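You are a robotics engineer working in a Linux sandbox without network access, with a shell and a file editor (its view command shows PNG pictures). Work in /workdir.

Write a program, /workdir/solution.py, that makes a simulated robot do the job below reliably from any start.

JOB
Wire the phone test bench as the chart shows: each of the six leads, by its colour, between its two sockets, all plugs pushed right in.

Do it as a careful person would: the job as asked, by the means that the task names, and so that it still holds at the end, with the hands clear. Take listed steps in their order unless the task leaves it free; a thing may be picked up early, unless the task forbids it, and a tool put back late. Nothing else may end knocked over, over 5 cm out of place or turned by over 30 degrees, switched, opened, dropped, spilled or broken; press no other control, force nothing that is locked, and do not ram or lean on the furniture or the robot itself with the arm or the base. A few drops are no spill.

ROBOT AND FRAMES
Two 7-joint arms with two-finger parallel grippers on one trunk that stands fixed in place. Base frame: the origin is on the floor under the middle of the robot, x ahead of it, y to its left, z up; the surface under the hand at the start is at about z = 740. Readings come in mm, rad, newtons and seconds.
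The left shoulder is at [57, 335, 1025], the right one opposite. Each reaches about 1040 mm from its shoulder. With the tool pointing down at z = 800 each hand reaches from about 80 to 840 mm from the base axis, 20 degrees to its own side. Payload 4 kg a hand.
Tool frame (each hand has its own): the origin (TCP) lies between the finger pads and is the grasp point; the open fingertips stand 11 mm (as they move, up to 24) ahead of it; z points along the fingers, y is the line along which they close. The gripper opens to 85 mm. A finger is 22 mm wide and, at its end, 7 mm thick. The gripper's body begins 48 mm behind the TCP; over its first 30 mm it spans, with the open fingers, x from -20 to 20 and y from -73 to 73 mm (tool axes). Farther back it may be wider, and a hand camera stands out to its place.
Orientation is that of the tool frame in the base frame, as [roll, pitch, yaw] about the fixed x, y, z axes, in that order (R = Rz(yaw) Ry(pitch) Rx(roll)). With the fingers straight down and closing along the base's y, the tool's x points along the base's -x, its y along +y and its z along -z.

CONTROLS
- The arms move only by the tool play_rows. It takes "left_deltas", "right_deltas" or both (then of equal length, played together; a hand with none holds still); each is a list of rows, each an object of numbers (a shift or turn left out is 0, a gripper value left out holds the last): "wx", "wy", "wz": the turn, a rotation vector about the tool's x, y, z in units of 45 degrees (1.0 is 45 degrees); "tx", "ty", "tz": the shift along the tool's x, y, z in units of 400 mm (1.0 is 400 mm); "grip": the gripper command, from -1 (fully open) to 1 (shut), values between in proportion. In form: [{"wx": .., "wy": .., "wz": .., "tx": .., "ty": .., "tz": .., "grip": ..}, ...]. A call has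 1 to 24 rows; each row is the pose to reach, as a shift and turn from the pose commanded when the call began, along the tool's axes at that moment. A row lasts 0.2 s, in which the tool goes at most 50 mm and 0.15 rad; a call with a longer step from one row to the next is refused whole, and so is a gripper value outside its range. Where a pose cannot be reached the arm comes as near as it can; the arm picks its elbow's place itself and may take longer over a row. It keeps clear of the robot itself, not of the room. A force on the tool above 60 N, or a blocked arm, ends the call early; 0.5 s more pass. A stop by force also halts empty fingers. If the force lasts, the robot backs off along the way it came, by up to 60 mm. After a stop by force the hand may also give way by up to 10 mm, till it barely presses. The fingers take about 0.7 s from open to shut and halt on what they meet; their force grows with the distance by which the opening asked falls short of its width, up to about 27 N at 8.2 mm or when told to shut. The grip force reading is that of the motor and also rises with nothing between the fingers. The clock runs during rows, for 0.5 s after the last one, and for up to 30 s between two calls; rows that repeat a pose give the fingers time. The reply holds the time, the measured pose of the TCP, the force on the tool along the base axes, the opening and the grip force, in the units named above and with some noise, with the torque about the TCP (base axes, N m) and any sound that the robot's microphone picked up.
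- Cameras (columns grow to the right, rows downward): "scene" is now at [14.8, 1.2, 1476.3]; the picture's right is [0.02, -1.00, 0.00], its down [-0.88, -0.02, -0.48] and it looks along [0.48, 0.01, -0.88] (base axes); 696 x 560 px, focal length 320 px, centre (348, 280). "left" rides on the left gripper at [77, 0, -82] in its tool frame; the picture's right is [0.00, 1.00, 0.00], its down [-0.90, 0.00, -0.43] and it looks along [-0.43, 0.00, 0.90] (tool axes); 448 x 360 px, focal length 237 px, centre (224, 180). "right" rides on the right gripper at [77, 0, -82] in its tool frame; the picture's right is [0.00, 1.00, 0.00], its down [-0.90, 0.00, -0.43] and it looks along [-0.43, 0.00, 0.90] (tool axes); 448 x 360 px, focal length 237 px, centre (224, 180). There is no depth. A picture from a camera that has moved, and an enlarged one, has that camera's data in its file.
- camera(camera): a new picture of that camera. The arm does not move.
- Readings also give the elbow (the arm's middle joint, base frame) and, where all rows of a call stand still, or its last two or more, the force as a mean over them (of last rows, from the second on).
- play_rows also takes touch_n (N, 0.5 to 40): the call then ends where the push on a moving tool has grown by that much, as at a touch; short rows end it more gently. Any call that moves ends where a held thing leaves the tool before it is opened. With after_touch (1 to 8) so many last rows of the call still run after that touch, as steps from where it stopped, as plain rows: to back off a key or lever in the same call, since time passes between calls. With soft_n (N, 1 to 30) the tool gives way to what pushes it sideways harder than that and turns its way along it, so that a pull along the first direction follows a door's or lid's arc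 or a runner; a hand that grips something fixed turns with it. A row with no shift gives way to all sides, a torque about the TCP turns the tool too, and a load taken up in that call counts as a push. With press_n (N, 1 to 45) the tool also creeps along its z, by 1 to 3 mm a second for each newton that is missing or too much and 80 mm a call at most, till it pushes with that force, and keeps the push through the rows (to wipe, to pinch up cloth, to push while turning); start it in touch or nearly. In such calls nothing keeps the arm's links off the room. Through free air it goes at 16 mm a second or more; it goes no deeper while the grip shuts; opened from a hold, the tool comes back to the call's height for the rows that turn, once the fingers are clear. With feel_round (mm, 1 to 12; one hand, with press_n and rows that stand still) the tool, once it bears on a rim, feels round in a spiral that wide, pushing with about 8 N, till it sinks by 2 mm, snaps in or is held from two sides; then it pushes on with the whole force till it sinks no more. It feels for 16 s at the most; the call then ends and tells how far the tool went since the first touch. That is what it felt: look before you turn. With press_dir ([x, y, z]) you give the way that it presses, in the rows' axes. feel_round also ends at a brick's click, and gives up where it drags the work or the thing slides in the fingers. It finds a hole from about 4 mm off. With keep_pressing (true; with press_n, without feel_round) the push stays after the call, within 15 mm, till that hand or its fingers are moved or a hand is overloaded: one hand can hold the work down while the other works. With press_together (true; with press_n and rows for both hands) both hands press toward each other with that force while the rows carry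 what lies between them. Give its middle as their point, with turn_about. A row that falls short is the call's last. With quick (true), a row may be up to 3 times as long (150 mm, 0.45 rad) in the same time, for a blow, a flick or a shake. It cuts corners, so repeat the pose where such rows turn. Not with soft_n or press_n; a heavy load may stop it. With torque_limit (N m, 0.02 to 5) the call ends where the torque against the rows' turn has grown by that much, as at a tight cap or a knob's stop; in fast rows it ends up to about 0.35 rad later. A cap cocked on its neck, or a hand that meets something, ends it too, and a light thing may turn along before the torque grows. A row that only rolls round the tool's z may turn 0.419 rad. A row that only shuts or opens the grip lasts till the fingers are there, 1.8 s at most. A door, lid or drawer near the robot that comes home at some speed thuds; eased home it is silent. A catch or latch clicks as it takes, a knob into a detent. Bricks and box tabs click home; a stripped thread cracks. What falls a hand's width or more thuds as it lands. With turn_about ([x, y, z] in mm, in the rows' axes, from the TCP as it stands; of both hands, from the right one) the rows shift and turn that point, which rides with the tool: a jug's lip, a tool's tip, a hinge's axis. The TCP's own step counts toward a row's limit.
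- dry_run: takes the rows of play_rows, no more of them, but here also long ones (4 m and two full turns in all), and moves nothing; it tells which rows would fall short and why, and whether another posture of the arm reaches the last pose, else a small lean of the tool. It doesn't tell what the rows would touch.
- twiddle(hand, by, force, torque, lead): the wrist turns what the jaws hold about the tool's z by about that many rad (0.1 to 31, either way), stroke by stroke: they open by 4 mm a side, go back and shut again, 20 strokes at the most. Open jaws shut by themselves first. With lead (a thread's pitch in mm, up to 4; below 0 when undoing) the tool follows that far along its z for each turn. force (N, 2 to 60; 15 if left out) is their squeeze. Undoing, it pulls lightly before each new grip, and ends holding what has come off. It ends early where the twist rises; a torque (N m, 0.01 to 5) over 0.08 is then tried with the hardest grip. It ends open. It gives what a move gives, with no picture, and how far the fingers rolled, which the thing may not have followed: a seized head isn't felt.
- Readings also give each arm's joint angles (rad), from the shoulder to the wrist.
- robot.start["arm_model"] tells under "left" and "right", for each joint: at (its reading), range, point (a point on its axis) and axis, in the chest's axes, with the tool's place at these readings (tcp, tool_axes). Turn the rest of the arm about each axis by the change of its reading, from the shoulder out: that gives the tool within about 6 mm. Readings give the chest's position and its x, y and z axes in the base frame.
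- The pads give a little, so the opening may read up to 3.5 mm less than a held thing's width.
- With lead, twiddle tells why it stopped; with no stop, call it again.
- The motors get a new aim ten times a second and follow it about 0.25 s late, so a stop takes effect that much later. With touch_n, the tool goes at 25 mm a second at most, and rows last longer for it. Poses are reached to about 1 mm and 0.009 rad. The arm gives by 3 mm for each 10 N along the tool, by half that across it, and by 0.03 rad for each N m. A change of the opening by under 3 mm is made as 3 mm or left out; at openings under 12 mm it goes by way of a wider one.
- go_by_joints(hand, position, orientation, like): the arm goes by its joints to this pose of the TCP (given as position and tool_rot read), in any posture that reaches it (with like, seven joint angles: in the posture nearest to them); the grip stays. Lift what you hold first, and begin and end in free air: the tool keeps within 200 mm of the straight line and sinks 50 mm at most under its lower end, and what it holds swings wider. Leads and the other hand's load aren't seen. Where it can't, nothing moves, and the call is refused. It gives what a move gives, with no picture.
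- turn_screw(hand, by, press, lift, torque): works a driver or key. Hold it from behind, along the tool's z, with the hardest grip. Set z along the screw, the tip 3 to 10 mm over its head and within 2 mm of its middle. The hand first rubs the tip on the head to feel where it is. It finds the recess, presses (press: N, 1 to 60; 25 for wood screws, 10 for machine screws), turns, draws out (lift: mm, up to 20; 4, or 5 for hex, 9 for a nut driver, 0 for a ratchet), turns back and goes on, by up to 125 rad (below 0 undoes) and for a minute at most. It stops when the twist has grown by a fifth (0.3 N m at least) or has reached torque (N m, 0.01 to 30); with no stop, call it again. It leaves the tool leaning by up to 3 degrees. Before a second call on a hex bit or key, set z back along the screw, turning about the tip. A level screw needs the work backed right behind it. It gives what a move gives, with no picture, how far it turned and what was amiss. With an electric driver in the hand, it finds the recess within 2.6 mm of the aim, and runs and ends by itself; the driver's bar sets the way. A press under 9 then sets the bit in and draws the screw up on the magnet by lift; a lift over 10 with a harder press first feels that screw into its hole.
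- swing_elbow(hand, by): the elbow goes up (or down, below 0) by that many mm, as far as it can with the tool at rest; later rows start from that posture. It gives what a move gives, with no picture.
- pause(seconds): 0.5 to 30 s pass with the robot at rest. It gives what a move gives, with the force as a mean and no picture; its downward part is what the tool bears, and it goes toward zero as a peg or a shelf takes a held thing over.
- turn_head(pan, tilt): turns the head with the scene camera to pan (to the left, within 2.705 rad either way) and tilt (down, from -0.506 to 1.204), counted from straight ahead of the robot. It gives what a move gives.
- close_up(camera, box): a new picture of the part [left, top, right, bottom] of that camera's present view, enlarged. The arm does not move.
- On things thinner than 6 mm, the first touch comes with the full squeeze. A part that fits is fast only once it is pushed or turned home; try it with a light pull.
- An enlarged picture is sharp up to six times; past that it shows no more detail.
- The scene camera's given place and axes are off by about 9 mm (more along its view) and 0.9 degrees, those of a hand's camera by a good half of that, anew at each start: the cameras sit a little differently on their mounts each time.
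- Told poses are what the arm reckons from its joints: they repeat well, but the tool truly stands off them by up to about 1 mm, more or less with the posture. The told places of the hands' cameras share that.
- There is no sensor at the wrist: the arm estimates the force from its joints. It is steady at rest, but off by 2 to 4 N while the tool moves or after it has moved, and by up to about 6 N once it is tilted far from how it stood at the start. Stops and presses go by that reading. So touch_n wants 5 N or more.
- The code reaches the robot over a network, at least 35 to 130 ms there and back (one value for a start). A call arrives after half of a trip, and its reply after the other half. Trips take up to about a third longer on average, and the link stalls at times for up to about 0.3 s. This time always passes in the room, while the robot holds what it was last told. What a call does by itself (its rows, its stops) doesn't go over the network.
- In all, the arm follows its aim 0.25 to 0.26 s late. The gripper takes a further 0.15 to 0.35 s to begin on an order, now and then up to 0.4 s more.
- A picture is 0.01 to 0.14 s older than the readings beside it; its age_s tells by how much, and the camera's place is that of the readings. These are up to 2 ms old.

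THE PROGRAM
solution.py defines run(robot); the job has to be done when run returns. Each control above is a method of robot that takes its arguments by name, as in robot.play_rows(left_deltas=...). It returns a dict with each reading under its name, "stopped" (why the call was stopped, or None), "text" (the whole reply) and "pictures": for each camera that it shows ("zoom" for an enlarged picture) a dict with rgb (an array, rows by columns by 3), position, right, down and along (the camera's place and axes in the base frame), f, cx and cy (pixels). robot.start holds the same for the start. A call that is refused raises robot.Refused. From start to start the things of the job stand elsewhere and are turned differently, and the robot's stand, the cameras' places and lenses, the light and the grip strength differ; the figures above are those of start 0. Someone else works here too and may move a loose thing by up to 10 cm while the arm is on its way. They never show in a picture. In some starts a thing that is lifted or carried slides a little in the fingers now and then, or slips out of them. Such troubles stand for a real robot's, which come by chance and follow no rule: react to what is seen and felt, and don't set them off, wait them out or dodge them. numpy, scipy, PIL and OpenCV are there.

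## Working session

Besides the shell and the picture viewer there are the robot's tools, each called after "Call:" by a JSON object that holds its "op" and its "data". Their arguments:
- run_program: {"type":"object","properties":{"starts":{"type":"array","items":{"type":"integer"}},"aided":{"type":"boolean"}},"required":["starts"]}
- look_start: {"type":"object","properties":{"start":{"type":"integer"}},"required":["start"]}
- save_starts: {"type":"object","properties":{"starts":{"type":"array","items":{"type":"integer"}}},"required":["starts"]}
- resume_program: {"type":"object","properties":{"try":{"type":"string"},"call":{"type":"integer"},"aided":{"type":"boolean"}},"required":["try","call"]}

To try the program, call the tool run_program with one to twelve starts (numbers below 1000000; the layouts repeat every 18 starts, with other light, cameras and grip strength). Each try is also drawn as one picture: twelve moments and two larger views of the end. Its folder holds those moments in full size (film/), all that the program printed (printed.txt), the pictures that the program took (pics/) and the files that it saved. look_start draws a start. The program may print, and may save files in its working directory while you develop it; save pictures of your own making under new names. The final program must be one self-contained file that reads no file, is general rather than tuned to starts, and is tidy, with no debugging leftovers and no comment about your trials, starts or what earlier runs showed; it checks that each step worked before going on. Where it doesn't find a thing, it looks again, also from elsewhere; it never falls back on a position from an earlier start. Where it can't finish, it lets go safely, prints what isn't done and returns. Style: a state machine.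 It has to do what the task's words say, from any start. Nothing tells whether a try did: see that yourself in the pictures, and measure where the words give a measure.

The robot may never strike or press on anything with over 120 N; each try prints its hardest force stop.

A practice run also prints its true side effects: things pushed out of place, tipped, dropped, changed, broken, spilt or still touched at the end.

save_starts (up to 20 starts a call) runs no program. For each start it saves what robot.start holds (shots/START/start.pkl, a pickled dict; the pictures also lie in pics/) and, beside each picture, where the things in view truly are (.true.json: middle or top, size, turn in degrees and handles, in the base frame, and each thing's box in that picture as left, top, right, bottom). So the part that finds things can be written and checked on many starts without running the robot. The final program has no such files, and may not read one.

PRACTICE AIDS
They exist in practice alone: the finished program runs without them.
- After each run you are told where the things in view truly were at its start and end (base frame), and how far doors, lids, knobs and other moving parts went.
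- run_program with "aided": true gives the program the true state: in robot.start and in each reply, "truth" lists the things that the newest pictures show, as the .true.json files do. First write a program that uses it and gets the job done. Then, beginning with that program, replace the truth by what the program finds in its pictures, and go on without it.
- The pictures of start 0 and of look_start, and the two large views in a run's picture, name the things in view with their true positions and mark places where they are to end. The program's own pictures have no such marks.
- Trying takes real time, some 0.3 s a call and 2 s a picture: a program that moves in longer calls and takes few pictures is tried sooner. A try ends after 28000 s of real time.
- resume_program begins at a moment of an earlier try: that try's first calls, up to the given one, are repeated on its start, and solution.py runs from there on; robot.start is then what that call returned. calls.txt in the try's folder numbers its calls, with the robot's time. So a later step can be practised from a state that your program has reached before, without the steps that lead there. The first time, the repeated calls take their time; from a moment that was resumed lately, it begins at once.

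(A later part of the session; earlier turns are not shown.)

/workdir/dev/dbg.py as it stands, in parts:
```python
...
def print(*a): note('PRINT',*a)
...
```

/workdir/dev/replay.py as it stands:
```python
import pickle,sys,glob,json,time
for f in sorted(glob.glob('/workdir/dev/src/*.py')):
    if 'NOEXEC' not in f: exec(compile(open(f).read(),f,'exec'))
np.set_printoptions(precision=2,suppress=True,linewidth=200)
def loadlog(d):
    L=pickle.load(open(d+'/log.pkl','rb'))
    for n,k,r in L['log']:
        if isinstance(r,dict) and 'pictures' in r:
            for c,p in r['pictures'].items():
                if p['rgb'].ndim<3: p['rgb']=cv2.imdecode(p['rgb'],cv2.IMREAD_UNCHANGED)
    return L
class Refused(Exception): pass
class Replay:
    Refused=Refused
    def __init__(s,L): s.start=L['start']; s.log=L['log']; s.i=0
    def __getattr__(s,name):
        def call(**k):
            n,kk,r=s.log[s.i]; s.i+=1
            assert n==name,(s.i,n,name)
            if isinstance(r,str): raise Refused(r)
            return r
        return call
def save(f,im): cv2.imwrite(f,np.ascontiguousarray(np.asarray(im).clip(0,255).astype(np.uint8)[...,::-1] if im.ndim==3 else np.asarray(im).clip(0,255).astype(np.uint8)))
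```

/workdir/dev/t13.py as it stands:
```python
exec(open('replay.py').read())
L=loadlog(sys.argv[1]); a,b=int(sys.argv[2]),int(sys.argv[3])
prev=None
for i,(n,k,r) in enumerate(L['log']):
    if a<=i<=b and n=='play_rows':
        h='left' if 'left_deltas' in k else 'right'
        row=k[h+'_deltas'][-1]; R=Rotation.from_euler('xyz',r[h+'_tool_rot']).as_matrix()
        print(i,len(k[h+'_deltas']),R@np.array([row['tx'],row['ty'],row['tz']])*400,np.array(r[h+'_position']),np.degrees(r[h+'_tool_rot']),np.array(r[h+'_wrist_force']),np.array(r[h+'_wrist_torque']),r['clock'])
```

Call:
{"op": "run_program", "data": {"starts": [77,67,58,80,73,43,68,49,61,65,76,55], "aided": true}}

```text
start 77: the program ran to its end; ended at 1191 s after 697 calls; force stops 0; side effects: none; picture: runs/028_start77/film.png
truly, at the start (base frame, mm): black lead middle [310.0, -94.0, 742.0]; black plug middle [360.0, 217.0, 746.0], turned -30.0 degrees; black plug middle [296.0, -414.0, 745.0], turned 179.0 degrees; green lead middle [326.0, 225.0, 743.0]; green plug middle [326.0, 375.0, 745.0], turned -1.0 degrees; green plug middle [313.0, 78.0, 749.0], turned 168.0 degrees; white lead middle [348.0, -237.0, 742.0]; white plug middle [338.0, -45.0, 744.0], turned -2.0 degrees; white plug middle [371.0, -427.0, 744.0], turned -172.0 degrees; red lead middle [357.0, 150.0, 743.0]; red plug middle [309.0, 302.0, 746.0], turned 17.0 degrees; red plug middle [405.0, -3.0, 745.0], turned -163.0 degrees; blue lead middle [454.0, -226.0, 742.0]; blue plug middle [460.0, -49.0, 744.0], turned -2.0 degrees; blue plug middle [445.0, -402.0, 744.0], turned 178.0 degrees; yellow lead middle [420.0, 36.0, 742.0]
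truly, at the end (base frame, mm): black lead middle [501.0, -78.0, 806.0]; black plug middle [510.0, 157.0, 815.0], turned 91.0 degrees; black plug middle [510.0, -315.0, 785.0], turned 45.0 degrees; green lead middle [516.0, 261.0, 874.0]; green plug middle [510.0, 285.0, 781.0], turned 41.0 degrees; green plug middle [510.0, 195.0, 815.0], turned 113.0 degrees; white lead middle [553.0, -39.0, 863.0]; white plug middle [510.0, 78.0, 817.0], turned 91.0 degrees; white plug middle [510.0, -144.0, 785.0], turned 91.0 degrees; red lead middle [522.0, 54.0, 835.0]; red plug middle [510.0, 119.0, 815.0], turned 89.0 degrees; red plug middle [510.0, -11.0, 797.0], turned 134.0 degrees; blue lead middle [554.0, -276.0, 812.0]; blue plug middle [511.0, -186.0, 785.0], turned 90.0 degrees; blue plug middle [510.0, -369.0, 788.0], turned 88.0 degrees; yellow lead middle [557.0, -151.0, 839.0]

start 67: the program ran to its end; ended at 1431 s after 878 calls; force stops 0; side effects: none; picture: runs/028_start67/film.png
truly, at the start (base frame, mm): black lead middle [512.0, -23.0, 742.0]; black plug middle [526.0, 296.0, 745.0], turned -3.0 degrees; black plug middle [494.0, -342.0, 745.0], turned 177.0 degrees; green lead middle [543.0, 223.0, 743.0]; green plug middle [554.0, 372.0, 745.0], turned -4.0 degrees; green plug middle [531.0, 74.0, 745.0], turned 176.0 degrees; white lead middle [532.0, -230.0, 742.0]; white plug middle [546.0, -38.0, 744.0], turned -4.0 degrees; white plug middle [516.0, -421.0, 744.0], turned 176.0 degrees; red lead middle [636.0, 239.0, 743.0]; red plug middle [655.0, 397.0, 745.0], turned -6.0 degrees; red plug middle [616.0, 80.0, 745.0], turned 177.0 degrees; blue lead middle [591.0, -179.0, 742.0]; blue plug middle [598.0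, -2.0, 744.0], turned -2.0 degrees; blue plug middle [582.0, -354.0, 744.0], turned 178.0 degrees; yellow lead middle [632.0, 17.0, 744.0]
truly, at the end (base frame, mm): black lead middle [700.0, -24.0, 808.0]; black plug middle [710.0, 207.0, 815.0], turned 135.0 degrees; black plug middle [710.0, -265.0, 785.0], turned 90.0 degrees; green lead middle [709.0, 312.0, 872.0]; green plug middle [710.0, 335.0, 781.0], turned -180.0 degrees; green plug middle [710.0, 245.0, 815.0], turned 90.0 degrees; white lead middle [721.0, 18.0, 838.0]; white plug middle [710.0, 128.0, 817.0], turned 90.0 degrees; white plug middle [709.0, -94.0, 785.0], turned 90.0 degrees; red lead middle [737.0, 118.0, 870.0]; red plug middle [710.0, 169.0, 815.0], turned 41.0 degrees; red plug middle [710.0, 39.0, 797.0], turned 90.0 degrees; blue lead middle [747.0, -220.0, 847.0]; blue plug middle [711.0, -136.0, 785.0], turned 90.0 degrees; blue plug middle [710.0, -319.0, 788.0], turned 90.0 degrees; yellow lead middle [744.0, -99.0, 868.0]

start 58: the program ran to its end; ended at 1103 s after 622 calls; force stops 0; side effects: none; picture: runs/028_start58/film.png
truly, at the start (base frame, mm): black lead middle [367.0, -35.0, 743.0]; black plug middle [354.0, 284.0, 745.0], turned -2.0 degrees; black plug middle [378.0, -355.0, 745.0], turned -178.0 degrees; green lead middle [367.0, 194.0, 743.0]; green plug middle [396.0, 341.0, 745.0], turned -11.0 degrees; green plug middle [337.0, 48.0, 745.0], turned 170.0 degrees; white lead middle [400.0, -238.0, 742.0]; white plug middle [394.0, -46.0, 744.0], turned 1.0 degrees; white plug middle [403.0, -430.0, 744.0], turned -179.0 degrees; red lead middle [485.0, 191.0, 743.0]; red plug middle [521.0, 346.0, 745.0], turned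 -13.0 degrees; red plug middle [447.0, 36.0, 745.0], turned 167.0 degrees; blue lead middle [473.0, -308.0, 742.0]; blue plug middle [436.0, -135.0, 744.0], turned 12.0 degrees; blue plug middle [507.0, -480.0, 744.0], turned -168.0 degrees; yellow lead middle [494.0, -32.0, 742.0]
truly, at the end (base frame, mm): black lead middle [551.0, -126.0, 805.0]; black plug middle [560.0, 107.0, 815.0], turned 90.0 degrees; black plug middle [560.0, -365.0, 785.0], turned 90.0 degrees; green lead middle [577.0, 210.0, 870.0]; green plug middle [560.0, 235.0, 781.0], turned 116.0 degrees; green plug middle [560.0, 145.0, 815.0], turned 90.0 degrees; white lead middle [569.0, -87.0, 828.0]; white plug middle [560.0, 28.0, 817.0], turned 90.0 degrees; white plug middle [561.0, -194.0, 785.0], turned 90.0 degrees; red lead middle [560.0, 10.0, 821.0]; red plug middle [560.0, 69.0, 815.0], turned 90.0 degrees; red plug middle [560.0, -61.0, 797.0], turned 90.0 degrees; blue lead middle [601.0, -330.0, 811.0]; blue plug middle [560.0, -236.0, 785.0], turned 91.0 degrees; blue plug middle [560.0, -419.0, 788.0], turned 89.0 degrees; yellow lead middle [604.0, -203.0, 831.0]

start 80: the program ran to its end; ended at 992 s after 599 calls; force stops 0; side effects: none; picture: runs/028_start80/film.png
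truly, at the start (base frame, mm): black lead middle [342.0, -43.0, 742.0]; black plug middle [368.0, 275.0, 745.0], turned -5.0 degrees; black plug middle [312.0, -361.0, 745.0], turned 175.0 degrees; green lead middle [321.0, 272.0, 743.0]; green plug middle [309.0, 421.0, 745.0], turned 4.0 degrees; green plug middle [331.0, 122.0, 745.0], turned -176.0 degrees; white lead middle [383.0, -177.0, 743.0]; white plug middle [360.0, 13.0, 744.0], turned 7.0 degrees; white plug middle [423.0, -364.0, 744.0], turned -159.0 degrees; red lead middle [404.0, 289.0, 743.0]; red plug middle [428.0, 446.0, 745.0], turned -9.0 degrees; red plug middle [378.0, 132.0, 745.0], turned 171.0 degrees; blue lead middle [396.0, -258.0, 742.0]; blue plug middle [392.0, -85.0, 744.0], turned 13.0 degrees; blue plug middle [391.0, -432.0, 744.0], turned -177.0 degrees; yellow lead middle [417.0, -25.0, 742.0]
truly, at the end (base frame, mm): black lead middle [501.0, -29.0, 806.0]; black plug middle [510.0, 207.0, 815.0], turned 90.0 degrees; black plug middle [510.0, -265.0, 785.0], turned 44.0 degrees; green lead middle [526.0, 310.0, 871.0]; green plug middle [510.0, 335.0, 781.0], turned 41.0 degrees; green plug middle [510.0, 245.0, 815.0], turned 90.0 degrees; white lead middle [519.0, 13.0, 828.0]; white plug middle [510.0, 128.0, 817.0], turned 89.0 degrees; white plug middle [511.0, -94.0, 785.0], turned 90.0 degrees; red lead middle [510.0, 111.0, 821.0]; red plug middle [510.0, 169.0, 815.0], turned 90.0 degrees; red plug middle [510.0, 39.0, 797.0], turned 89.0 degrees; blue lead middle [555.0, -233.0, 826.0]; blue plug middle [510.0, -136.0, 785.0], turned 90.0 degrees; blue plug middle [511.0, -319.0, 788.0], turned 90.0 degrees; yellow lead middle [556.0, -103.0, 843.0]

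start 73: the program ran to its end; ended at 1212 s after 649 calls; force stops 0; side effects: none; picture: runs/028_start73/film.png
truly, at the start (base frame, mm): black lead middle [306.0, -31.0, 742.0]; black plug middle [286.0, 288.0, 745.0], turned 3.0 degrees; black plug middle [322.0, -350.0, 745.0], turned -177.0 degrees; green lead middle [345.0, 117.0, 743.0]; green plug middle [344.0, 266.0, 745.0], turned 0.0 degrees; green plug middle [344.0, -33.0, 745.0], turned 180.0 degrees; white lead middle [460.0, -323.0, 742.0]; white plug middle [454.0, -131.0, 744.0], turned 1.0 degrees; white plug middle [463.0, -515.0, 744.0], turned -179.0 degrees; red lead middle [438.0, 175.0, 743.0]; red plug middle [414.0, 332.0, 745.0], turned 8.0 degrees; red plug middle [461.0, 17.0, 745.0], turned -172.0 degrees; blue lead middle [385.0, -309.0, 742.0]; blue plug middle [381.0, -133.0, 744.0], turned 1.0 degrees; blue plug middle [386.0, -485.0, 744.0], turned -179.0 degrees; yellow lead middle [430.0, -91.0, 742.0]
truly, at the end (base frame, mm): black lead middle [496.0, -120.0, 795.0]; black plug middle [510.0, 107.0, 815.0], turned 90.0 degrees; black plug middle [510.0, -365.0, 785.0], turned 91.0 degrees; green lead middle [521.0, 213.0, 871.0]; green plug middle [510.0, 235.0, 781.0], turned 115.0 degrees; green plug middle [510.0, 145.0, 815.0], turned 114.0 degrees; white lead middle [504.0, -76.0, 820.0]; white plug middle [510.0, 28.0, 817.0], turned 90.0 degrees; white plug middle [510.0, -194.0, 785.0], turned -90.0 degrees; red lead middle [548.0, 10.0, 852.0]; red plug middle [510.0, 69.0, 815.0], turned 91.0 degrees; red plug middle [510.0, -61.0, 797.0], turned 136.0 degrees; blue lead middle [550.0, -333.0, 812.0]; blue plug middle [510.0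, -236.0, 785.0], turned 90.0 degrees; blue plug middle [511.0, -419.0, 788.0], turned 90.0 degrees; yellow lead middle [553.0, -201.0, 829.0]

start 43: the program ran to its end; ended at 1187 s after 700 calls; force stops 0; side effects: none; picture: runs/028_start43/film.png
truly, at the start (base frame, mm): black lead middle [380.0, -36.0, 742.0]; black plug middle [377.0, 284.0, 745.0], turned 0.0 degrees; black plug middle [381.0, -355.0, 745.0], turned -180.0 degrees; green lead middle [444.0, 254.0, 743.0]; green plug middle [459.0, 402.0, 745.0], turned -6.0 degrees; green plug middle [428.0, 105.0, 745.0], turned 174.0 degrees; white lead middle [521.0, -215.0, 742.0]; white plug middle [527.0, -24.0, 744.0], turned 5.0 degrees; white plug middle [492.0, -405.0, 744.0], turned 169.0 degrees; red lead middle [541.0, 298.0, 743.0]; red plug middle [573.0, 454.0, 745.0], turned -12.0 degrees; red plug middle [506.0, 142.0, 745.0], turned 168.0 degrees; blue lead middle [470.0, -88.0, 742.0]; blue plug middle [465.0, 89.0, 744.0], turned 1.0 degrees; blue plug middle [473.0, -264.0, 744.0], turned -179.0 degrees; yellow lead middle [567.0, -54.0, 742.0]
truly, at the end (base frame, mm): black lead middle [600.0, -23.0, 807.0]; black plug middle [610.0, 207.0, 815.0], turned 135.0 degrees; green lead middle [625.0, 310.0, 872.0]; green plug middle [610.0, 335.0, 781.0], turned 66.0 degrees; green plug middle [610.0, 245.0, 815.0], turned 90.0 degrees; white lead middle [622.0, 17.0, 839.0]; white plug middle [610.0, 128.0, 817.0], turned 90.0 degrees; white plug middle [610.0, -94.0, 785.0], turned 90.0 degrees; red lead middle [637.0, 119.0, 869.0]; red plug middle [610.0, 169.0, 815.0], turned 66.0 degrees; red plug middle [610.0, 39.0, 797.0], turned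 90.0 degrees; blue lead middle [633.0, -223.0, 866.0]; blue plug middle [610.0, -136.0, 785.0], turned 90.0 degrees; blue plug middle [611.0, -319.0, 788.0], turned 91.0 degrees; yellow lead middle [653.0, -100.0, 836.0]; yellow plug middle [610.0, -9.0, 797.0], turned 90.0 degrees

start 68: the program ran to its end; ended at 1444 s after 811 calls; force stops 0; side effects: none; picture: runs/028_start68/film.png
truly, at the start (base frame, mm): black lead middle [290.0, 148.0, 742.0]; black plug middle [291.0, 467.0, 745.0], turned -1.0 degrees; black plug middle [284.0, -172.0, 745.0], turned 179.0 degrees; green lead middle [351.0, 350.0, 743.0]; green plug middle [363.0, 499.0, 745.0], turned -5.0 degrees; green plug middle [337.0, 201.0, 745.0], turned 175.0 degrees; white lead middle [468.0, -191.0, 742.0]; white plug middle [463.0, 1.0, 744.0], turned 2.0 degrees; white plug middle [471.0, -383.0, 744.0], turned -179.0 degrees; red lead middle [413.0, 290.0, 743.0]; red plug middle [422.0, 449.0, 745.0], turned -4.0 degrees; red plug middle [402.0, 131.0, 745.0], turned 176.0 degrees; blue lead middle [384.0, -55.0, 742.0]; blue plug middle [334.0, 115.0, 744.0], turned 16.0 degrees; blue plug middle [431.0, -225.0, 744.0], turned -164.0 degrees; yellow lead middle [442.0, 87.0, 742.0]
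truly, at the end (base frame, mm): black lead middle [501.0, 27.0, 808.0]; black plug middle [510.0, 257.0, 815.0], turned 134.0 degrees; black plug middle [510.0, -215.0, 785.0], turned 90.0 degrees; green lead middle [522.0, 361.0, 873.0]; green plug middle [510.0, 385.0, 781.0], turned 65.0 degrees; green plug middle [510.0, 295.0, 815.0], turned 115.0 degrees; white lead middle [528.0, 61.0, 834.0]; white plug middle [510.0, 179.0, 817.0], turned 88.0 degrees; white plug middle [510.0, -44.0, 785.0], turned 90.0 degrees; red lead middle [542.0, 168.0, 861.0]; red plug middle [510.0, 219.0, 815.0], turned 89.0 degrees; red plug middle [510.0, 89.0, 797.0], turned 90.0 degrees; blue lead middle [556.0, -178.0, 811.0]; blue plug middle [510.0, -87.0, 786.0], turned 90.0 degrees; blue plug middle [511.0, -269.0, 788.0], turned 90.0 degrees; yellow lead middle [563.0, -73.0, 830.0]

start 49: the program ran to its end; ended at 1074 s after 627 calls; force stops 0; side effects: none; picture: runs/028_start49/film.png
truly, at the start (base frame, mm): black lead middle [512.0, -23.0, 742.0]; black plug middle [526.0, 296.0, 745.0], turned -3.0 degrees; black plug middle [494.0, -342.0, 745.0], turned 177.0 degrees; green lead middle [543.0, 223.0, 743.0]; green plug middle [554.0, 372.0, 745.0], turned -4.0 degrees; green plug middle [531.0, 74.0, 745.0], turned 176.0 degrees; white lead middle [532.0, -230.0, 742.0]; white plug middle [546.0, -38.0, 744.0], turned -4.0 degrees; white plug middle [516.0, -421.0, 744.0], turned 176.0 degrees; red lead middle [636.0, 239.0, 743.0]; red plug middle [655.0, 397.0, 745.0], turned -6.0 degrees; red plug middle [616.0, 80.0, 745.0], turned 177.0 degrees; blue lead middle [591.0, -179.0, 742.0]; blue plug middle [598.0, -2.0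, 744.0], turned -2.0 degrees; blue plug middle [582.0, -354.0, 744.0], turned 178.0 degrees; yellow lead middle [632.0, 17.0, 744.0]
truly, at the end (base frame, mm): black lead middle [701.0, -24.0, 812.0]; black plug middle [710.0, 207.0, 815.0], turned 137.0 degrees; black plug middle [710.0, -265.0, 785.0], turned 90.0 degrees; green lead middle [725.0, 311.0, 870.0]; green plug middle [710.0, 335.0, 781.0], turned 91.0 degrees; green plug middle [710.0, 245.0, 815.0], turned 90.0 degrees; white lead middle [718.0, 13.0, 828.0]; white plug middle [710.0, 128.0, 817.0], turned 90.0 degrees; white plug middle [711.0, -94.0, 785.0], turned 90.0 degrees; red lead middle [705.0, 106.0, 815.0]; red plug middle [710.0, 169.0, 815.0], turned 40.0 degrees; red plug middle [710.0, 39.0, 797.0], turned 90.0 degrees; blue lead middle [741.0, -229.0, 855.0]; blue plug middle [710.0, -136.0, 785.0], turned 91.0 degrees; blue plug middle [710.0, -319.0, 788.0], turned 89.0 degrees; yellow lead middle [745.0, -98.0, 867.0]

start 61: the program ran to its end; ended at 1182 s after 686 calls; force stops 0; side effects: none; picture: runs/028_start61/film.png
truly, at the start (base frame, mm): black lead middle [380.0, -36.0, 742.0]; black plug middle [377.0, 284.0, 745.0], turned 0.0 degrees; black plug middle [381.0, -355.0, 745.0], turned -180.0 degrees; green lead middle [444.0, 254.0, 743.0]; green plug middle [459.0, 402.0, 745.0], turned -6.0 degrees; green plug middle [428.0, 105.0, 745.0], turned 174.0 degrees; white lead middle [521.0, -215.0, 742.0]; white plug middle [527.0, -24.0, 744.0], turned 5.0 degrees; white plug middle [492.0, -405.0, 744.0], turned 169.0 degrees; red lead middle [541.0, 298.0, 743.0]; red plug middle [573.0, 454.0, 745.0], turned -12.0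 degrees; red plug middle [506.0, 142.0, 745.0], turned 168.0 degrees; blue lead middle [470.0, -88.0, 742.0]; blue plug middle [465.0, 89.0, 744.0], turned 1.0 degrees; blue plug middle [473.0, -264.0, 744.0], turned -179.0 degrees; yellow lead middle [567.0, -54.0, 742.0]
truly, at the end (base frame, mm): black lead middle [601.0, -29.0, 806.0]; black plug middle [610.0, 207.0, 815.0], turned 90.0 degrees; black plug middle [610.0, -265.0, 785.0], turned 65.0 degrees; green lead middle [626.0, 310.0, 871.0]; green plug middle [610.0, 335.0, 781.0], turned 91.0 degrees; green plug middle [610.0, 245.0, 815.0], turned 90.0 degrees; white lead middle [624.0, 17.0, 838.0]; white plug middle [610.0, 129.0, 817.0], turned 90.0 degrees; white plug middle [611.0, -94.0, 785.0], turned 90.0 degrees; red lead middle [638.0, 118.0, 868.0]; red plug middle [610.0, 169.0, 815.0], turned 65.0 degrees; red plug middle [610.0, 39.0, 797.0], turned 90.0 degrees; blue lead middle [636.0, -224.0, 865.0]; blue plug middle [611.0, -135.0, 785.0], turned 90.0 degrees; blue plug middle [611.0, -319.0, 788.0], turned 90.0 degrees; yellow lead middle [653.0, -100.0, 835.0]

start 65: the program ran to its end; ended at 1102 s after 625 calls; force stops 0; side effects: none; picture: runs/028_start65/film.png
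truly, at the start (base frame, mm): black lead middle [337.0, 104.0, 742.0]; black plug middle [327.0, 424.0, 745.0], turned 1.0 degrees; black plug middle [343.0, -215.0, 745.0], turned -179.0 degrees; green lead middle [397.0, 381.0, 743.0]; green plug middle [378.0, 529.0, 745.0], turned 7.0 degrees; green plug middle [414.0, 232.0, 745.0], turned -173.0 degrees; white lead middle [474.0, -119.0, 742.0]; white plug middle [411.0, 62.0, 744.0], turned 18.0 degrees; white plug middle [531.0, -301.0, 744.0], turned -165.0 degrees; red lead middle [506.0, 278.0, 743.0]; red plug middle [503.0, 438.0, 745.0], turned 1.0 degrees; red plug middle [508.0, 119.0, 745.0], turned -179.0 degrees; blue lead middle [443.0, -155.0, 743.0]; blue plug middle [465.0, 16.0, 744.0], turned -4.0 degrees; blue plug middle [468.0, -321.0, 744.0], turned -151.0 degrees; yellow lead middle [489.0, 146.0, 742.0]
truly, at the end (base frame, mm): black lead middle [552.0, 77.0, 809.0]; black plug middle [560.0, 307.0, 815.0], turned 134.0 degrees; black plug middle [560.0, -165.0, 785.0], turned 90.0 degrees; green lead middle [581.0, 407.0, 869.0]; green plug middle [560.0, 435.0, 781.0], turned 65.0 degrees; green plug middle [560.0, 345.0, 815.0], turned 65.0 degrees; white lead middle [566.0, 120.0, 822.0]; white plug middle [560.0, 228.0, 817.0], turned 89.0 degrees; white plug middle [560.0, 6.0, 785.0], turned 90.0 degrees; red lead middle [589.0, 190.0, 872.0]; red plug middle [560.0, 269.0, 815.0], turned 40.0 degrees; red plug middle [560.0, 139.0, 797.0], turned 135.0 degrees; blue lead middle [593.0, -124.0, 852.0]; blue plug middle [560.0, -36.0, 785.0], turned 92.0 degrees; blue plug middle [560.0, -218.0, 788.0], turned 88.0 degrees; yellow lead middle [606.0, -5.0, 835.0]

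start 76: the program ran to its end; ended at 1153 s after 665 calls; force stops 0; side effects: none; picture: runs/028_start76/film.png
truly, at the start (base frame, mm): black lead middle [367.0, -35.0, 743.0]; black plug middle [354.0, 284.0, 745.0], turned -2.0 degrees; black plug middle [378.0, -355.0, 745.0], turned -178.0 degrees; green lead middle [367.0, 194.0, 743.0]; green plug middle [396.0, 341.0, 745.0], turned -11.0 degrees; green plug middle [337.0, 48.0, 745.0], turned 170.0 degrees; white lead middle [400.0, -238.0, 742.0]; white plug middle [394.0, -46.0, 744.0], turned 1.0 degrees; white plug middle [403.0, -430.0, 744.0], turned -179.0 degrees; red lead middle [485.0, 191.0, 743.0]; red plug middle [521.0, 346.0, 745.0], turned -13.0 degrees; red plug middle [447.0, 36.0, 745.0], turned 167.0 degrees; blue lead middle [473.0, -308.0, 742.0]; blue plug middle [436.0, -135.0, 744.0], turned 12.0 degrees; blue plug middle [507.0, -480.0, 744.0], turned -168.0 degrees; yellow lead middle [494.0, -32.0, 742.0]
truly, at the end (base frame, mm): black lead middle [549.0, -126.0, 806.0]; black plug middle [560.0, 107.0, 815.0], turned 90.0 degrees; black plug middle [560.0, -365.0, 785.0], turned 115.0 degrees; green lead middle [576.0, 210.0, 870.0]; green plug middle [560.0, 235.0, 781.0], turned 115.0 degrees; green plug middle [560.0, 145.0, 815.0], turned 90.0 degrees; white lead middle [569.0, -87.0, 827.0]; white plug middle [560.0, 28.0, 817.0], turned 90.0 degrees; white plug middle [561.0, -194.0, 785.0], turned 90.0 degrees; red lead middle [560.0, 10.0, 821.0]; red plug middle [560.0, 69.0, 815.0], turned 89.0 degrees; red plug middle [560.0, -61.0, 797.0], turned 90.0 degrees; blue lead middle [601.0, -331.0, 811.0]; blue plug middle [560.0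, -236.0, 785.0], turned 90.0 degrees; blue plug middle [560.0, -419.0, 788.0], turned 89.0 degrees; yellow lead middle [604.0, -203.0, 831.0]

start 55: the program ran to its end; ended at 1318 s after 735 calls; force stops 0; side effects: none; picture: runs/028_start55/film.png
truly, at the start (base frame, mm): black lead middle [306.0, -31.0, 742.0]; black plug middle [286.0, 288.0, 745.0], turned 3.0 degrees; black plug middle [322.0, -350.0, 745.0], turned -177.0 degrees; green lead middle [345.0, 117.0, 743.0]; green plug middle [344.0, 266.0, 745.0], turned 0.0 degrees; green plug middle [344.0, -33.0, 745.0], turned 180.0 degrees; white lead middle [460.0, -323.0, 742.0]; white plug middle [454.0, -131.0, 744.0], turned 1.0 degrees; white plug middle [463.0, -515.0, 744.0], turned -179.0 degrees; red lead middle [438.0, 175.0, 743.0]; red plug middle [414.0, 332.0, 745.0], turned 8.0 degrees; red plug middle [461.0, 17.0, 745.0], turned -172.0 degrees; blue lead middle [385.0, -309.0, 742.0]; blue plug middle [381.0, -133.0, 744.0], turned 1.0 degrees; blue plug middle [386.0, -485.0, 744.0], turned -179.0 degrees; yellow lead middle [430.0, -91.0, 742.0]
truly, at the end (base frame, mm): black lead middle [506.0, -90.0, 819.0]; black plug middle [510.0, 107.0, 816.0], turned -176.0 degrees; black plug middle [510.0, -365.0, 785.0], turned -154.0 degrees; green lead middle [521.0, 213.0, 871.0]; green plug middle [510.0, 235.0, 781.0], turned 115.0 degrees; green plug middle [510.0, 145.0, 815.0], turned 114.0 degrees; white lead middle [517.0, -67.0, 819.0]; white plug middle [510.0, 28.0, 817.0], turned 89.0 degrees; white plug middle [510.0, -194.0, 785.0], turned -90.0 degrees; red lead middle [544.0, 11.0, 866.0]; red plug middle [510.0, 69.0, 815.0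], turned 90.0 degrees; red plug middle [510.0, -61.0, 797.0], turned -179.0 degrees; blue lead middle [549.0, -334.0, 812.0]; blue plug middle [510.0, -236.0, 785.0], turned 90.0 degrees; blue plug middle [510.0, -419.0, 788.0], turned 92.0 degrees; yellow lead middle [555.0, -200.0, 825.0]
```

```bash
cd /workdir/dev; cat > t62.py <<'E'
import glob,re,sys
for f in sorted(glob.glob(f'../runs/{sys.argv[1]}_*/notes.txt')):
    L=open(f).read().split('\n'); cur=None; out=[]
    def flush():
        s=' '.join(out)
        if 'afresh' in s or 'w' in out or 'caught' in s or 'TROUBLE' in s or 'askew' in s or 'twist' in s or (cur and cur.split()[0] in('unplug','tug','doubt')): print(f[17:20].strip('/'),cur,s)
    for l in L:
        w=l.split()
        if l.startswith('== '): flush(); out=[]; cur=' '.join(w[1:6])
        elif not w: continue
        elif w[0]=='grip' and w[-1]!='0': out.append('askew'+w[-1]+'/'+w[-2]+'/'+w[3])
        elif w[0]=='hold': out.append('h'+re.findall(r'-?\d+\.?\d*',l)[0])
        elif w[0]=='rim': out.append('rim'+w[1])
        elif w[0]=='push': F=re.findall(r'-?\d+\.?\d*(?:e-?\d+)?',l)[6]; sn='True' in l
        elif w[0]=='eased': out.append(f"[{'S' if sn else '-'} F{F} h{w[1]} sp{w[2]}]")
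        elif w[0]=='wiggle':
            if out[-1]!='w': out.append('w')
        elif w[0] in('short','caught','afresh','twist'): out.append(w[0])
        elif w[0]=='TROUBLE': out.append(l[:70])
        elif w[0]=='END' and w[1]!='12': out.append('TROUBLE '+l)
    flush()
E
python3 t62.py 028; grep -h arch ../runs/028_*/notes.txt | cut -c1-70
```

```text
43 blue phone usb right 45 h0.25 h0.25 rim1.64 [- F19.1 h4.22 sp0.24] h-0.5 w [S F21.7 h1.44 sp0.06] h1.
43 black supply minus right 45 h-0.75 h0. rim1.53 [- F19.8 h4.35 sp0.1] h0. w [S F16.2 h-0.5 sp-0.04] h0.5
43 doubt phone usb call 667 h1. [- F20.2 h-1.61 sp-0.06] h-0.75
49 white tester in right 30 askew13/14/17.7 h0.5 h0.75 rim-1.06 [- F17.3 h7.12 sp0.53] h-0.75 w [S F17.8 h-0.33 sp0.07] h0.
49 green earth point left 30 h0.75 h0. rim-0.08 [- F17.2 h6.47 sp-0.01] h0. w [S F14.8 h-0.19 sp-0.14] h-0.5
55 red meter in left 37 h0.75 h0. rim-0.16 [- F19.8 h0.35 sp-3.16] h-0.5 w [S F14.3 h-0.02 sp-0.04] h0.
55 yellow meter out right 45 h0.25 h0. rim0.53 [- F19.6 h4.76 sp-0.08] h-0.5 w [S F15.9 h-0.53 sp-0.1] h-0.5
55 doubt supply minus call 617 h-3.25 [- F19.5 h1.46 sp0.4] h-1.5 h0.25 h-0.5 rim0.94 [- F19.5 h2.02 sp0.51] h0.5 afresh h-0.25 [- F21.2 h1.16 sp0.26] h0. w [S F16.4 h0.54 sp-0.07] h-0.5 w [S F19.3 h0.59 sp-0.02] h-0.5 afresh h-1.5 [S F20.6 h0.91 sp0.06] h-0.5 w [S F15.3 h-0.15 sp0.14] h-1.25
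58 yellow phone plus right 45 h-1. h0. rim1.07 [- F19.2 h3.23 sp-0.05] h-1. afresh h-0.25 [S F15.7 h-0.19 sp-0.04]
58 yellow meter out right 45 h0.75 h0. rim0.7 [- F20.1 h5.37 sp-0.05] h-1. w [S F15.4 h-1.96 sp-0.07] h-1.75
61 white tester in left 30 h0.25 h-0.25 rim1.29 [- F20.1 h4.15 sp-0.05] h-1.5 w [- F21.7 h4.3 sp0.13] h-1. afresh h-0.25 [- F19.9 h4.09 sp0.06] h-1. w [S F25.4 h1.01 sp0.1] h1.5
61 blue tester out right 45 h-1. h-0.5 rim1.99 [- F19.6 h4.2 sp0.07] h-0.25 w [S F16. h0.05 sp-0.04] h-0.25
61 blue phone usb right 45 h0. h0.5 rim1.39 [- F16.4 h3.35 sp0.22] w [S F14.5 h-0.25 sp0.08] h-0.25
65 black supply minus left 53 h1. h0. rim0.34 [- F19.7 h5.03 sp-0.03] h0. w [S F15.8 h-0.09 sp0.08] h0.25
67 yellow phone plus right 37 h-1.5 h0. rim0.23 [- F19.4 h4.03 sp-0.02] h0. w [S F15.1 h0.03 sp-0.1] h0.
67 yellow meter out right 45 h1.25 h0. rim-0.53 [- F16.7 h7.06 sp-0.01] h-0.75 w [S F14.3 h0.29 sp-0.02] h0.
67 white tester in right 30 askew12/14/17.6 h-0.5 h0. rim1.16 [- F19.7 h4.34 sp-0.11] h0.25 w [- F22.2 h2.99 sp-0.11] h0.5 w [- F25.2 h0.45 sp-0.05] h-2.25 w [S F15.8 h-0.48 sp0.01] h-2.25 caught h2.25 h-0.25 rim-0.62 [- F19.8 h3.66 sp0.07] h0.75 w [S F15.9 h-0.79 sp-0.11] h0.
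67 green supply earth left 45 h1.5 h0. rim0.17 [- F12.6 h10.72 sp-0.59] w [- F4.9 h-2.13 sp0.14] h-1.25 w [- F6.8 h-1.92 sp0.32] h-1. w [- F31.3 h-1.73 sp-0.56] h0.5 TROUBLE the green plug does not go home in supply earth 636
67 green earth point left 37 h0.75 h0.25 rim-0.29 [- F19.8 h3.7 sp-0.01] h-0.25 w [S F14.5 h-0.12 sp0.05] h-1. w [S F14.3 h0.63 sp0.09] h0.25
67 black supply minus left 37 h0.25 h0. rim-0.45 [- F19.9 h4.79 sp-0.16] h0. w [S F14.3 h-0.41 sp0.01] h0.
68 yellow phone plus left 37 h1.25 TROUBLE there is no room to lay out the yellow lead 157
68 unplug blue call 214 398.0 h1.75 h-1.25 h0. rim0.04 [S F15.2 h-0.13 sp-0.05]
68 blue phone usb left 45 h1. h0.5 rim-1.1 twist twist [- F15.8 h3.41 sp-0.03] w [- F19.9 h1.72 sp0.1] h-2.25 w [S F18.2 h-0.88 sp-0.11] h-2. afresh h-0.75 [S F16.4 h0.68 sp0.03] TROUBLE no clear way for the left arm 358
68 green earth point left 45 h-0.25 h1.75 rim-0.26 [S F17.8 h0.3 sp0.05] h-0.5 w [S F14.6 h0.4 sp0.09] h-0.25
68 yellow phone plus left 30 h1.75 h0.25 rim-0.44 [- F16.4 h9.64 sp-0.14] w [S F15.9 h-2.61 sp-0.13] h1.25
68 white supply usb right 45 h0.25 h-0.5 rim-0.03 twist twist [- F19.3 h6.52 sp0.42] h-0.25 w [- F22.6 h3.43 sp-0.13] h-0.25 w [S F16.4 h0.05 sp0.06] h-1. w [S F16.8 h0.77 sp0.11] h0.75
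73 white tester in left 45 TROUBLE the fingers stand 9.2 mm apart on a plug of 16.0 mm 291
73 green earth point left 45 h1.5 h0. rim-0.22 [- F17.2 h6.46 sp-0.1] h-1. w [S F15.4 h0.45 sp0.06] h0.25
76 white tester in left 45 h-0.25 h0.25 rim0.32 [- F19.4 h3.56 sp-0.08] h2.5 w [- F21.3 h-0.08 sp-0.02] h-0.75 w [S F6.3 h-3.03 sp-0.02] h-1.5
77 tug blue right [ -62.74 
77 blue tester out left 45 h0.75 TROUBLE there is no room to lay out the blue lead 260
77 red meter in left 37 TROUBLE the left arm did not arrive: stopped in row 7 (left hand): the
77 black phone minus right 61 h-0.75 h1.25 rim0.69 [- F19.7 h4.17 sp-0.03] h-0.5 w [S F15.2 h0.67 sp0.07] h-1.25 w [S F16.7 h0.92 sp0.24] h-1. afresh h1.5 [S F22.9 h0.84 sp0.08] h-0.25 w [S F16.1 h0.66 sp0.04] h-0.25
  arch 141 141 None [-0.1  0.  -2.1]
  arch 141 141 None [-0.2  1.   0.8]
  arch 140 140 None [-3.1  2.1  0.6]
  arch 139 139 None [-1.3 -0.6 -0.2]
  arch 138 138 None [2.2 0.4 1.9]
  arch 141 141 None [ 0.  -1.6  1.2]
  arch 145 145 None [ 5.6  0.5 -2.6]
  arch 141 141 None [-1.5 -0.1  1.2]
  arch 140 140 None [-1.1  2.  -1. ]
  arch 138 138 None [0.  0.7 0.7]
  arch 163 163 None [-0.3 -1.8  0.2]
  arch 144 144 None [ 1.9 -0.3 -0.6]
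  arch 138 138 None [1.2 3.1 1.7]
```

```bash
cd /workdir/dev; cat > t63.py <<'E'
import glob,re,sys,ast
HOME={815:0,817:0,797:0,781:0,785:0,788:0}
for f in sorted(glob.glob(f'../runs/{sys.argv[1]}_*/notes.txt')):
    last=None
    for l in open(f):
        if l.startswith('  standing '):
            w=l.split(None,2); T=ast.literal_eval(w[2])
            odd=[t for t in T if round(t[2]) not in HOME or (t[0]=='blu' and 0)]
            if odd!=last and (odd or last): print(f[8:20],w[1],odd)
            last=odd
E
python3 t63.py 028; sed -n '/== black/,$p' ../runs/028_start55/notes.txt | grep -vE "push|poke|wiggle|seated|standing" | cut -c1-150 | head -70
```

```text
028_start43/ 456 [('blu', -319, 789.0, [768.0, 810.0])]
028_start43/ 689 []
028_start55/ 723 [('bla', 107, 816.0, [789.0, 842.0])]
028_start68/ 529 [('blu', -88, 786.0, [763.0, 809.0])]
028_start68/ 622 [('blu', -87, 786.0, [763.0, 809.0])]
== black supply minus left 45 0.7 [-226.04  398.09    5.5 ] 95 floor 0.8 call 517 967.5
  fine [-225.3   397.64    3.92] [ 0.   -0.01  1.  ] 0.83 moved [ 0.74 -0.45 -1.58] flat 4.1198849393906585 0.81
  grip 45 0.7 11.2 [-1.46 -0.35 -0.  ] 0.97 None [ 5.27  0.   35.24] roll -3 0
  free [-187.26 -234.53    5.5 ] [-95, -79, -125] [False, True, True]
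  hold [1.5  1.11 0.  ] 1.6 11.2 [ 0.   0.4 -1.4]
  lay [-188.28 -257.82    5.  ] 20 -70 532
  crowd 0 1
  hold [-0.5  -0.37  0.  ] 1.2 10.8 [-3.  -0.9 -1.1]
  socket [ 0.19  1.41 -0.  ] 0.97
  rim -0.17 [-1.2 -0.1 -0.9]
  found 0 0.0 -1.3
  eased -0.11 -0.06
  withdraw [-0.71 -0.    0.71] None [-0.8  0.6 -2. ]
plugs {'black': [[-159.0, -213.0, 6.0, -105, 0.78]]}
== black phone minus right 53 2.6 [-159.39 -212.67    5.5 ] -105 floor 0.8 call 567 1091.3
  fine [-159.44 -212.36    5.27] [ 0.01 -0.06  1.  ] 0.74 moved [-0.05  0.32 -0.23] flat 5.2345483667185135 0.73
  grip 53 2.6 10.8 [-0.52 -0.26 -0.  ] 0.9 None [ 3.29  0.   35.28] roll -4 0
  hold [-0.25 -0.64  0.  ] -1.2 10.8 [-2.3  0.5  0. ]
  crowd 0 1
  hold [ 1.   -0.16 -0.  ] -1.1 10.8 [-1.7  2.   0.6]
  socket [-0.39  0.09 -0.  ] 0.96
  rim 0.11 [-3.1  2.1 -0.2]
  found 0 0.0 0.1
  eased -0.04 0.07
  withdraw [-0.54 -0.26  0.8 ] None [-0.9  1.2 -0.5]
== doubt supply minus call 617 1169.7
  regrip 12.8
  hold [-3.25  0.   -0.  ] 1.2 12.8 [-2.5 -0.1 -0.6]
  eased 1.46 0.4
  hold [-1.5  0.  -0. ] 1.2 11.2 [-0.3 -0.9 -0.7]
  hold [0.25 0.27 0.  ] 1.5 11.2 [-0.6 -0.4 -2.7]
  crowd 148 1
  hold [-0.5  -0.16 -0.  ] 1.6 11.2 [-1.2 -0.2  1.3]
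  socket [ 0.43 -0.39 -0.  ] 0.96
  rim 0.94 [-1.6 -0.7 -0.5]
  found 0 0.0 -0.5
  eased 2.02 0.51
  hold [0.5 0.  0. ] 1.6 10.8 [-1.2 -0.5  0.7]
  afresh 1.5 10.8 [-0.4 -0.2 -3.1]
  hold [-0.25  0.   -0.  ] 1.6 10.8 [-1.6 -0.4 -1.8]
  eased 1.16 0.26
  hold [0. 0. 0.] 1.6 11.2 [ 0.9 -0.1 -0.8]
  eased 0.54 -0.07
  hold [-0.5  0.  -0. ] 1.6 10.8 [0.7 0.3 0.1]
  eased 0.59 -0.02
  hold [-0.5  0.  -0. ] 1.6 10.8 [ 0.7  0.  -2.4]
  afresh 1.1 11.2 [-0.1  1.  -3.5]
  hold [-1.5  0.  -0. ] 1.6 11.2 [-1.3  0.8 -2.2]
  eased 0.91 0.06
  hold [-0.5  0.  -0. ] 1.6 11.2 [ 0.8  1.2 -2.7]
  eased -0.15 0.14
  hold [-1.25  0.   -0.  ] 1.6 11.2 [ 2.1 -1.4 -1.1]
  withdraw [-0.71 -0.    0.71] None [-1.  -1.1 -2.1]
PRINT All twelve plugs are in.
END 12 1314.5 1537 cpu 70
```

```bash
cd /workdir/dev; grep -E "seated supply minus|standing" ../runs/028_start55/notes.txt | tail -5 | cut -c1-330; cat pv.py | head -30; python3 t13.py ../runs/028_start55 612 632 | cut -c1-160
```

```text
  standing 564 [('gre', 235, 781.0, [754.0, 807.0]), ('gre', 145, 815.0, [788.0, 841.0]), ('bla', 107, 815.0, [788.0, 841.0]), ('red', 69, 815.0, [788.0, 841.0]), ('whi', 28, 817.0, [795.0, 839.0]), ('red', -61, 797.0, [770.0, 823.0]), ('whi', -194, 785.0, [763.0, 807.0]), ('blu', -236, 785.0, [763.0, 807.0]), ('blu', -419, 788.
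  standing 606 [('gre', 235, 781.0, [754.0, 807.0]), ('gre', 145, 815.0, [788.0, 841.0]), ('bla', 107, 817.0, [791.0, 844.0]), ('red', 69, 815.0, [788.0, 841.0]), ('whi', 28, 817.0, [795.0, 839.0]), ('red', -61, 797.0, [770.0, 823.0]), ('whi', -194, 785.0, [763.0, 807.0]), ('blu', -236, 785.0, [763.0, 807.0]), ('bla', -365, 785.
  seated supply minus 5.7 0.41 0.38 [(-0.2, 0.22), (3.2, 0.37), (5.7, 0.41)]
  standing 723 [('gre', 235, 781.0, [754.0, 807.0]), ('gre', 145, 815.0, [788.0, 841.0]), ('bla', 107, 816.0, [789.0, 842.0]), ('red', 69, 815.0, [788.0, 841.0]), ('whi', 28, 817.0, [795.0, 839.0]), ('red', -61, 797.0, [770.0, 823.0]), ('whi', -194, 785.0, [763.0, 807.0]), ('blu', -236, 785.0, [763.0, 807.0]), ('bla', -365, 785.
  seated supply minus 0.7 0.3 0.36 [(0.7, 0.3), (2.2, 0.27), (5.7, 0.19)]
# python3 pv.py run idx idx ... : montage of the pictures at/after those log indices
exec(open('replay.py').read())
def pics(run,ids,cols=4,out='/tmp/a.png'):
    L=pickle.load(open(glob.glob('/workdir/runs/'+run)[0]+'/log.pkl','rb'))['log']; ims=[]
    for i in ids:
        n=1
        if isinstance(i,tuple): i,n=i
        while n:
            if isinstance(L[i][2],dict) and L[i][0] in('close_up','camera'):
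                c,p=list(L[i][2]['pictures'].items())[0]; im=cv2.imdecode(p['rgb'],cv2.IMREAD_UNCHANGED)
                if im.shape[1]==448: im=im[::-1,::-1]
                im=cv2.resize(im,(448,360),interpolation=cv2.INTER_AREA).copy(); cv2.putText(im,f'{run[-2:]}:{i}',(3,14),0,0.5,(255,0,255)); ims.append(im); n-=1
            i+=1
    return ims
def sheet(ims,cols=4,out='/tmp/a.png'):
    while len(ims)%cols: ims.append(ims[0]*0)
    save(out,np.vstack([np.hstack(ims[i:i+cols]) for i in range(0,len(ims),cols)]))
if __name__=='__main__':
    ims=[]
    for a in sys.argv[1:]:
        if 'start' in a: run=a
        else: ims+=pics(run,[tuple(map(int,a.split('+'))) if '+' in a else int(a)])
    sheet(ims)
619 1 [0. 0. 0.] [395.5 107.4 926.1] [ 179.91   44.81 -179.79] [-0.7  1.1  0.6] [-0.14 -0.09 -0.05] 1179.3
620 20 [ 94.64  -0.2  -94.16] [490.  107.2 832. ] [ 179.79   44.81 -179.79] [-2.5  0.  -0.8] [-0.13 -0.43  0.07] 1185.6
621 2 [0. 0. 0.] [489.8 107.  831.8] [ 179.91   44.81 -179.79] [-2.6 -0.1 -0.8] [-0.14 -0.47  0.05] 1186.5
622 1 [0. 0. 0.] [489.8 107.  831.9] [ 179.79   44.81 -179.79] [-2.5 -0.1 -0.6] [-0.14 -0.44  0.03] 1187.7
624 4 [ 0.02  0.01 -4.24] [489.8 106.9 831.7] [ 179.79   45.21 -179.79] [-4.3  1.1  6.6] [-0.1  -0.55  0.08] 1189.2
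625 2 [ 0.01  0.   -1.5 ] [490.1 106.8 831.6] [ 179.79   45.38 -179.79] [-4.4  1.5  8.2] [-0.09 -0.57  0.09] 1190.2
626 2 [ 0.02  0.   -1.5 ] [490.7 106.7 831.2] [ 179.79   45.61 -179.79] [-5.3  2.4 11.3] [-0.08 -0.65  0.09] 1191.2
627 2 [-0.02  0.   -1.5 ] [490.7 106.6 830.9] [ 179.79   45.78 -179.74] [-4.7  2.8 12.8] [-0.05 -0.68  0.08] 1192.1
628 2 [ 0.02  0.08 -1.5 ] [490.7 106.5 830.3] [ 179.79   45.89 -179.74] [-4.9  2.9 14.4] [-0.05 -0.73  0.06] 1193.1
629 2 [ 0.03  0.1  -1.5 ] [490.7 106.4 830.1] [ 179.79   46.01 -179.68] [-5.7  3.2 16.6] [-0.02 -0.71  0.11] 1194.0
630 2 [-0.09  0.16 -1.5 ] [490.8 106.3 829.5] [-179.91   46.01 -179.51] [-5.6  2.1 18.7] [-0.08 -0.62  0.07] 1195.0
631 5 [ 0.12 -0.33 11.05] [491.1 106.4 830.2] [-179.91   45.21 -179.74] [-0.3 -0.9 -0.7] [-0.18 -0.56 -0.03] 1196.6
```

```bash
cd /workdir/dev; python3 pv.py 028_start55 564 606 616 622 632+4 650+4
```

```text
(no output)
```

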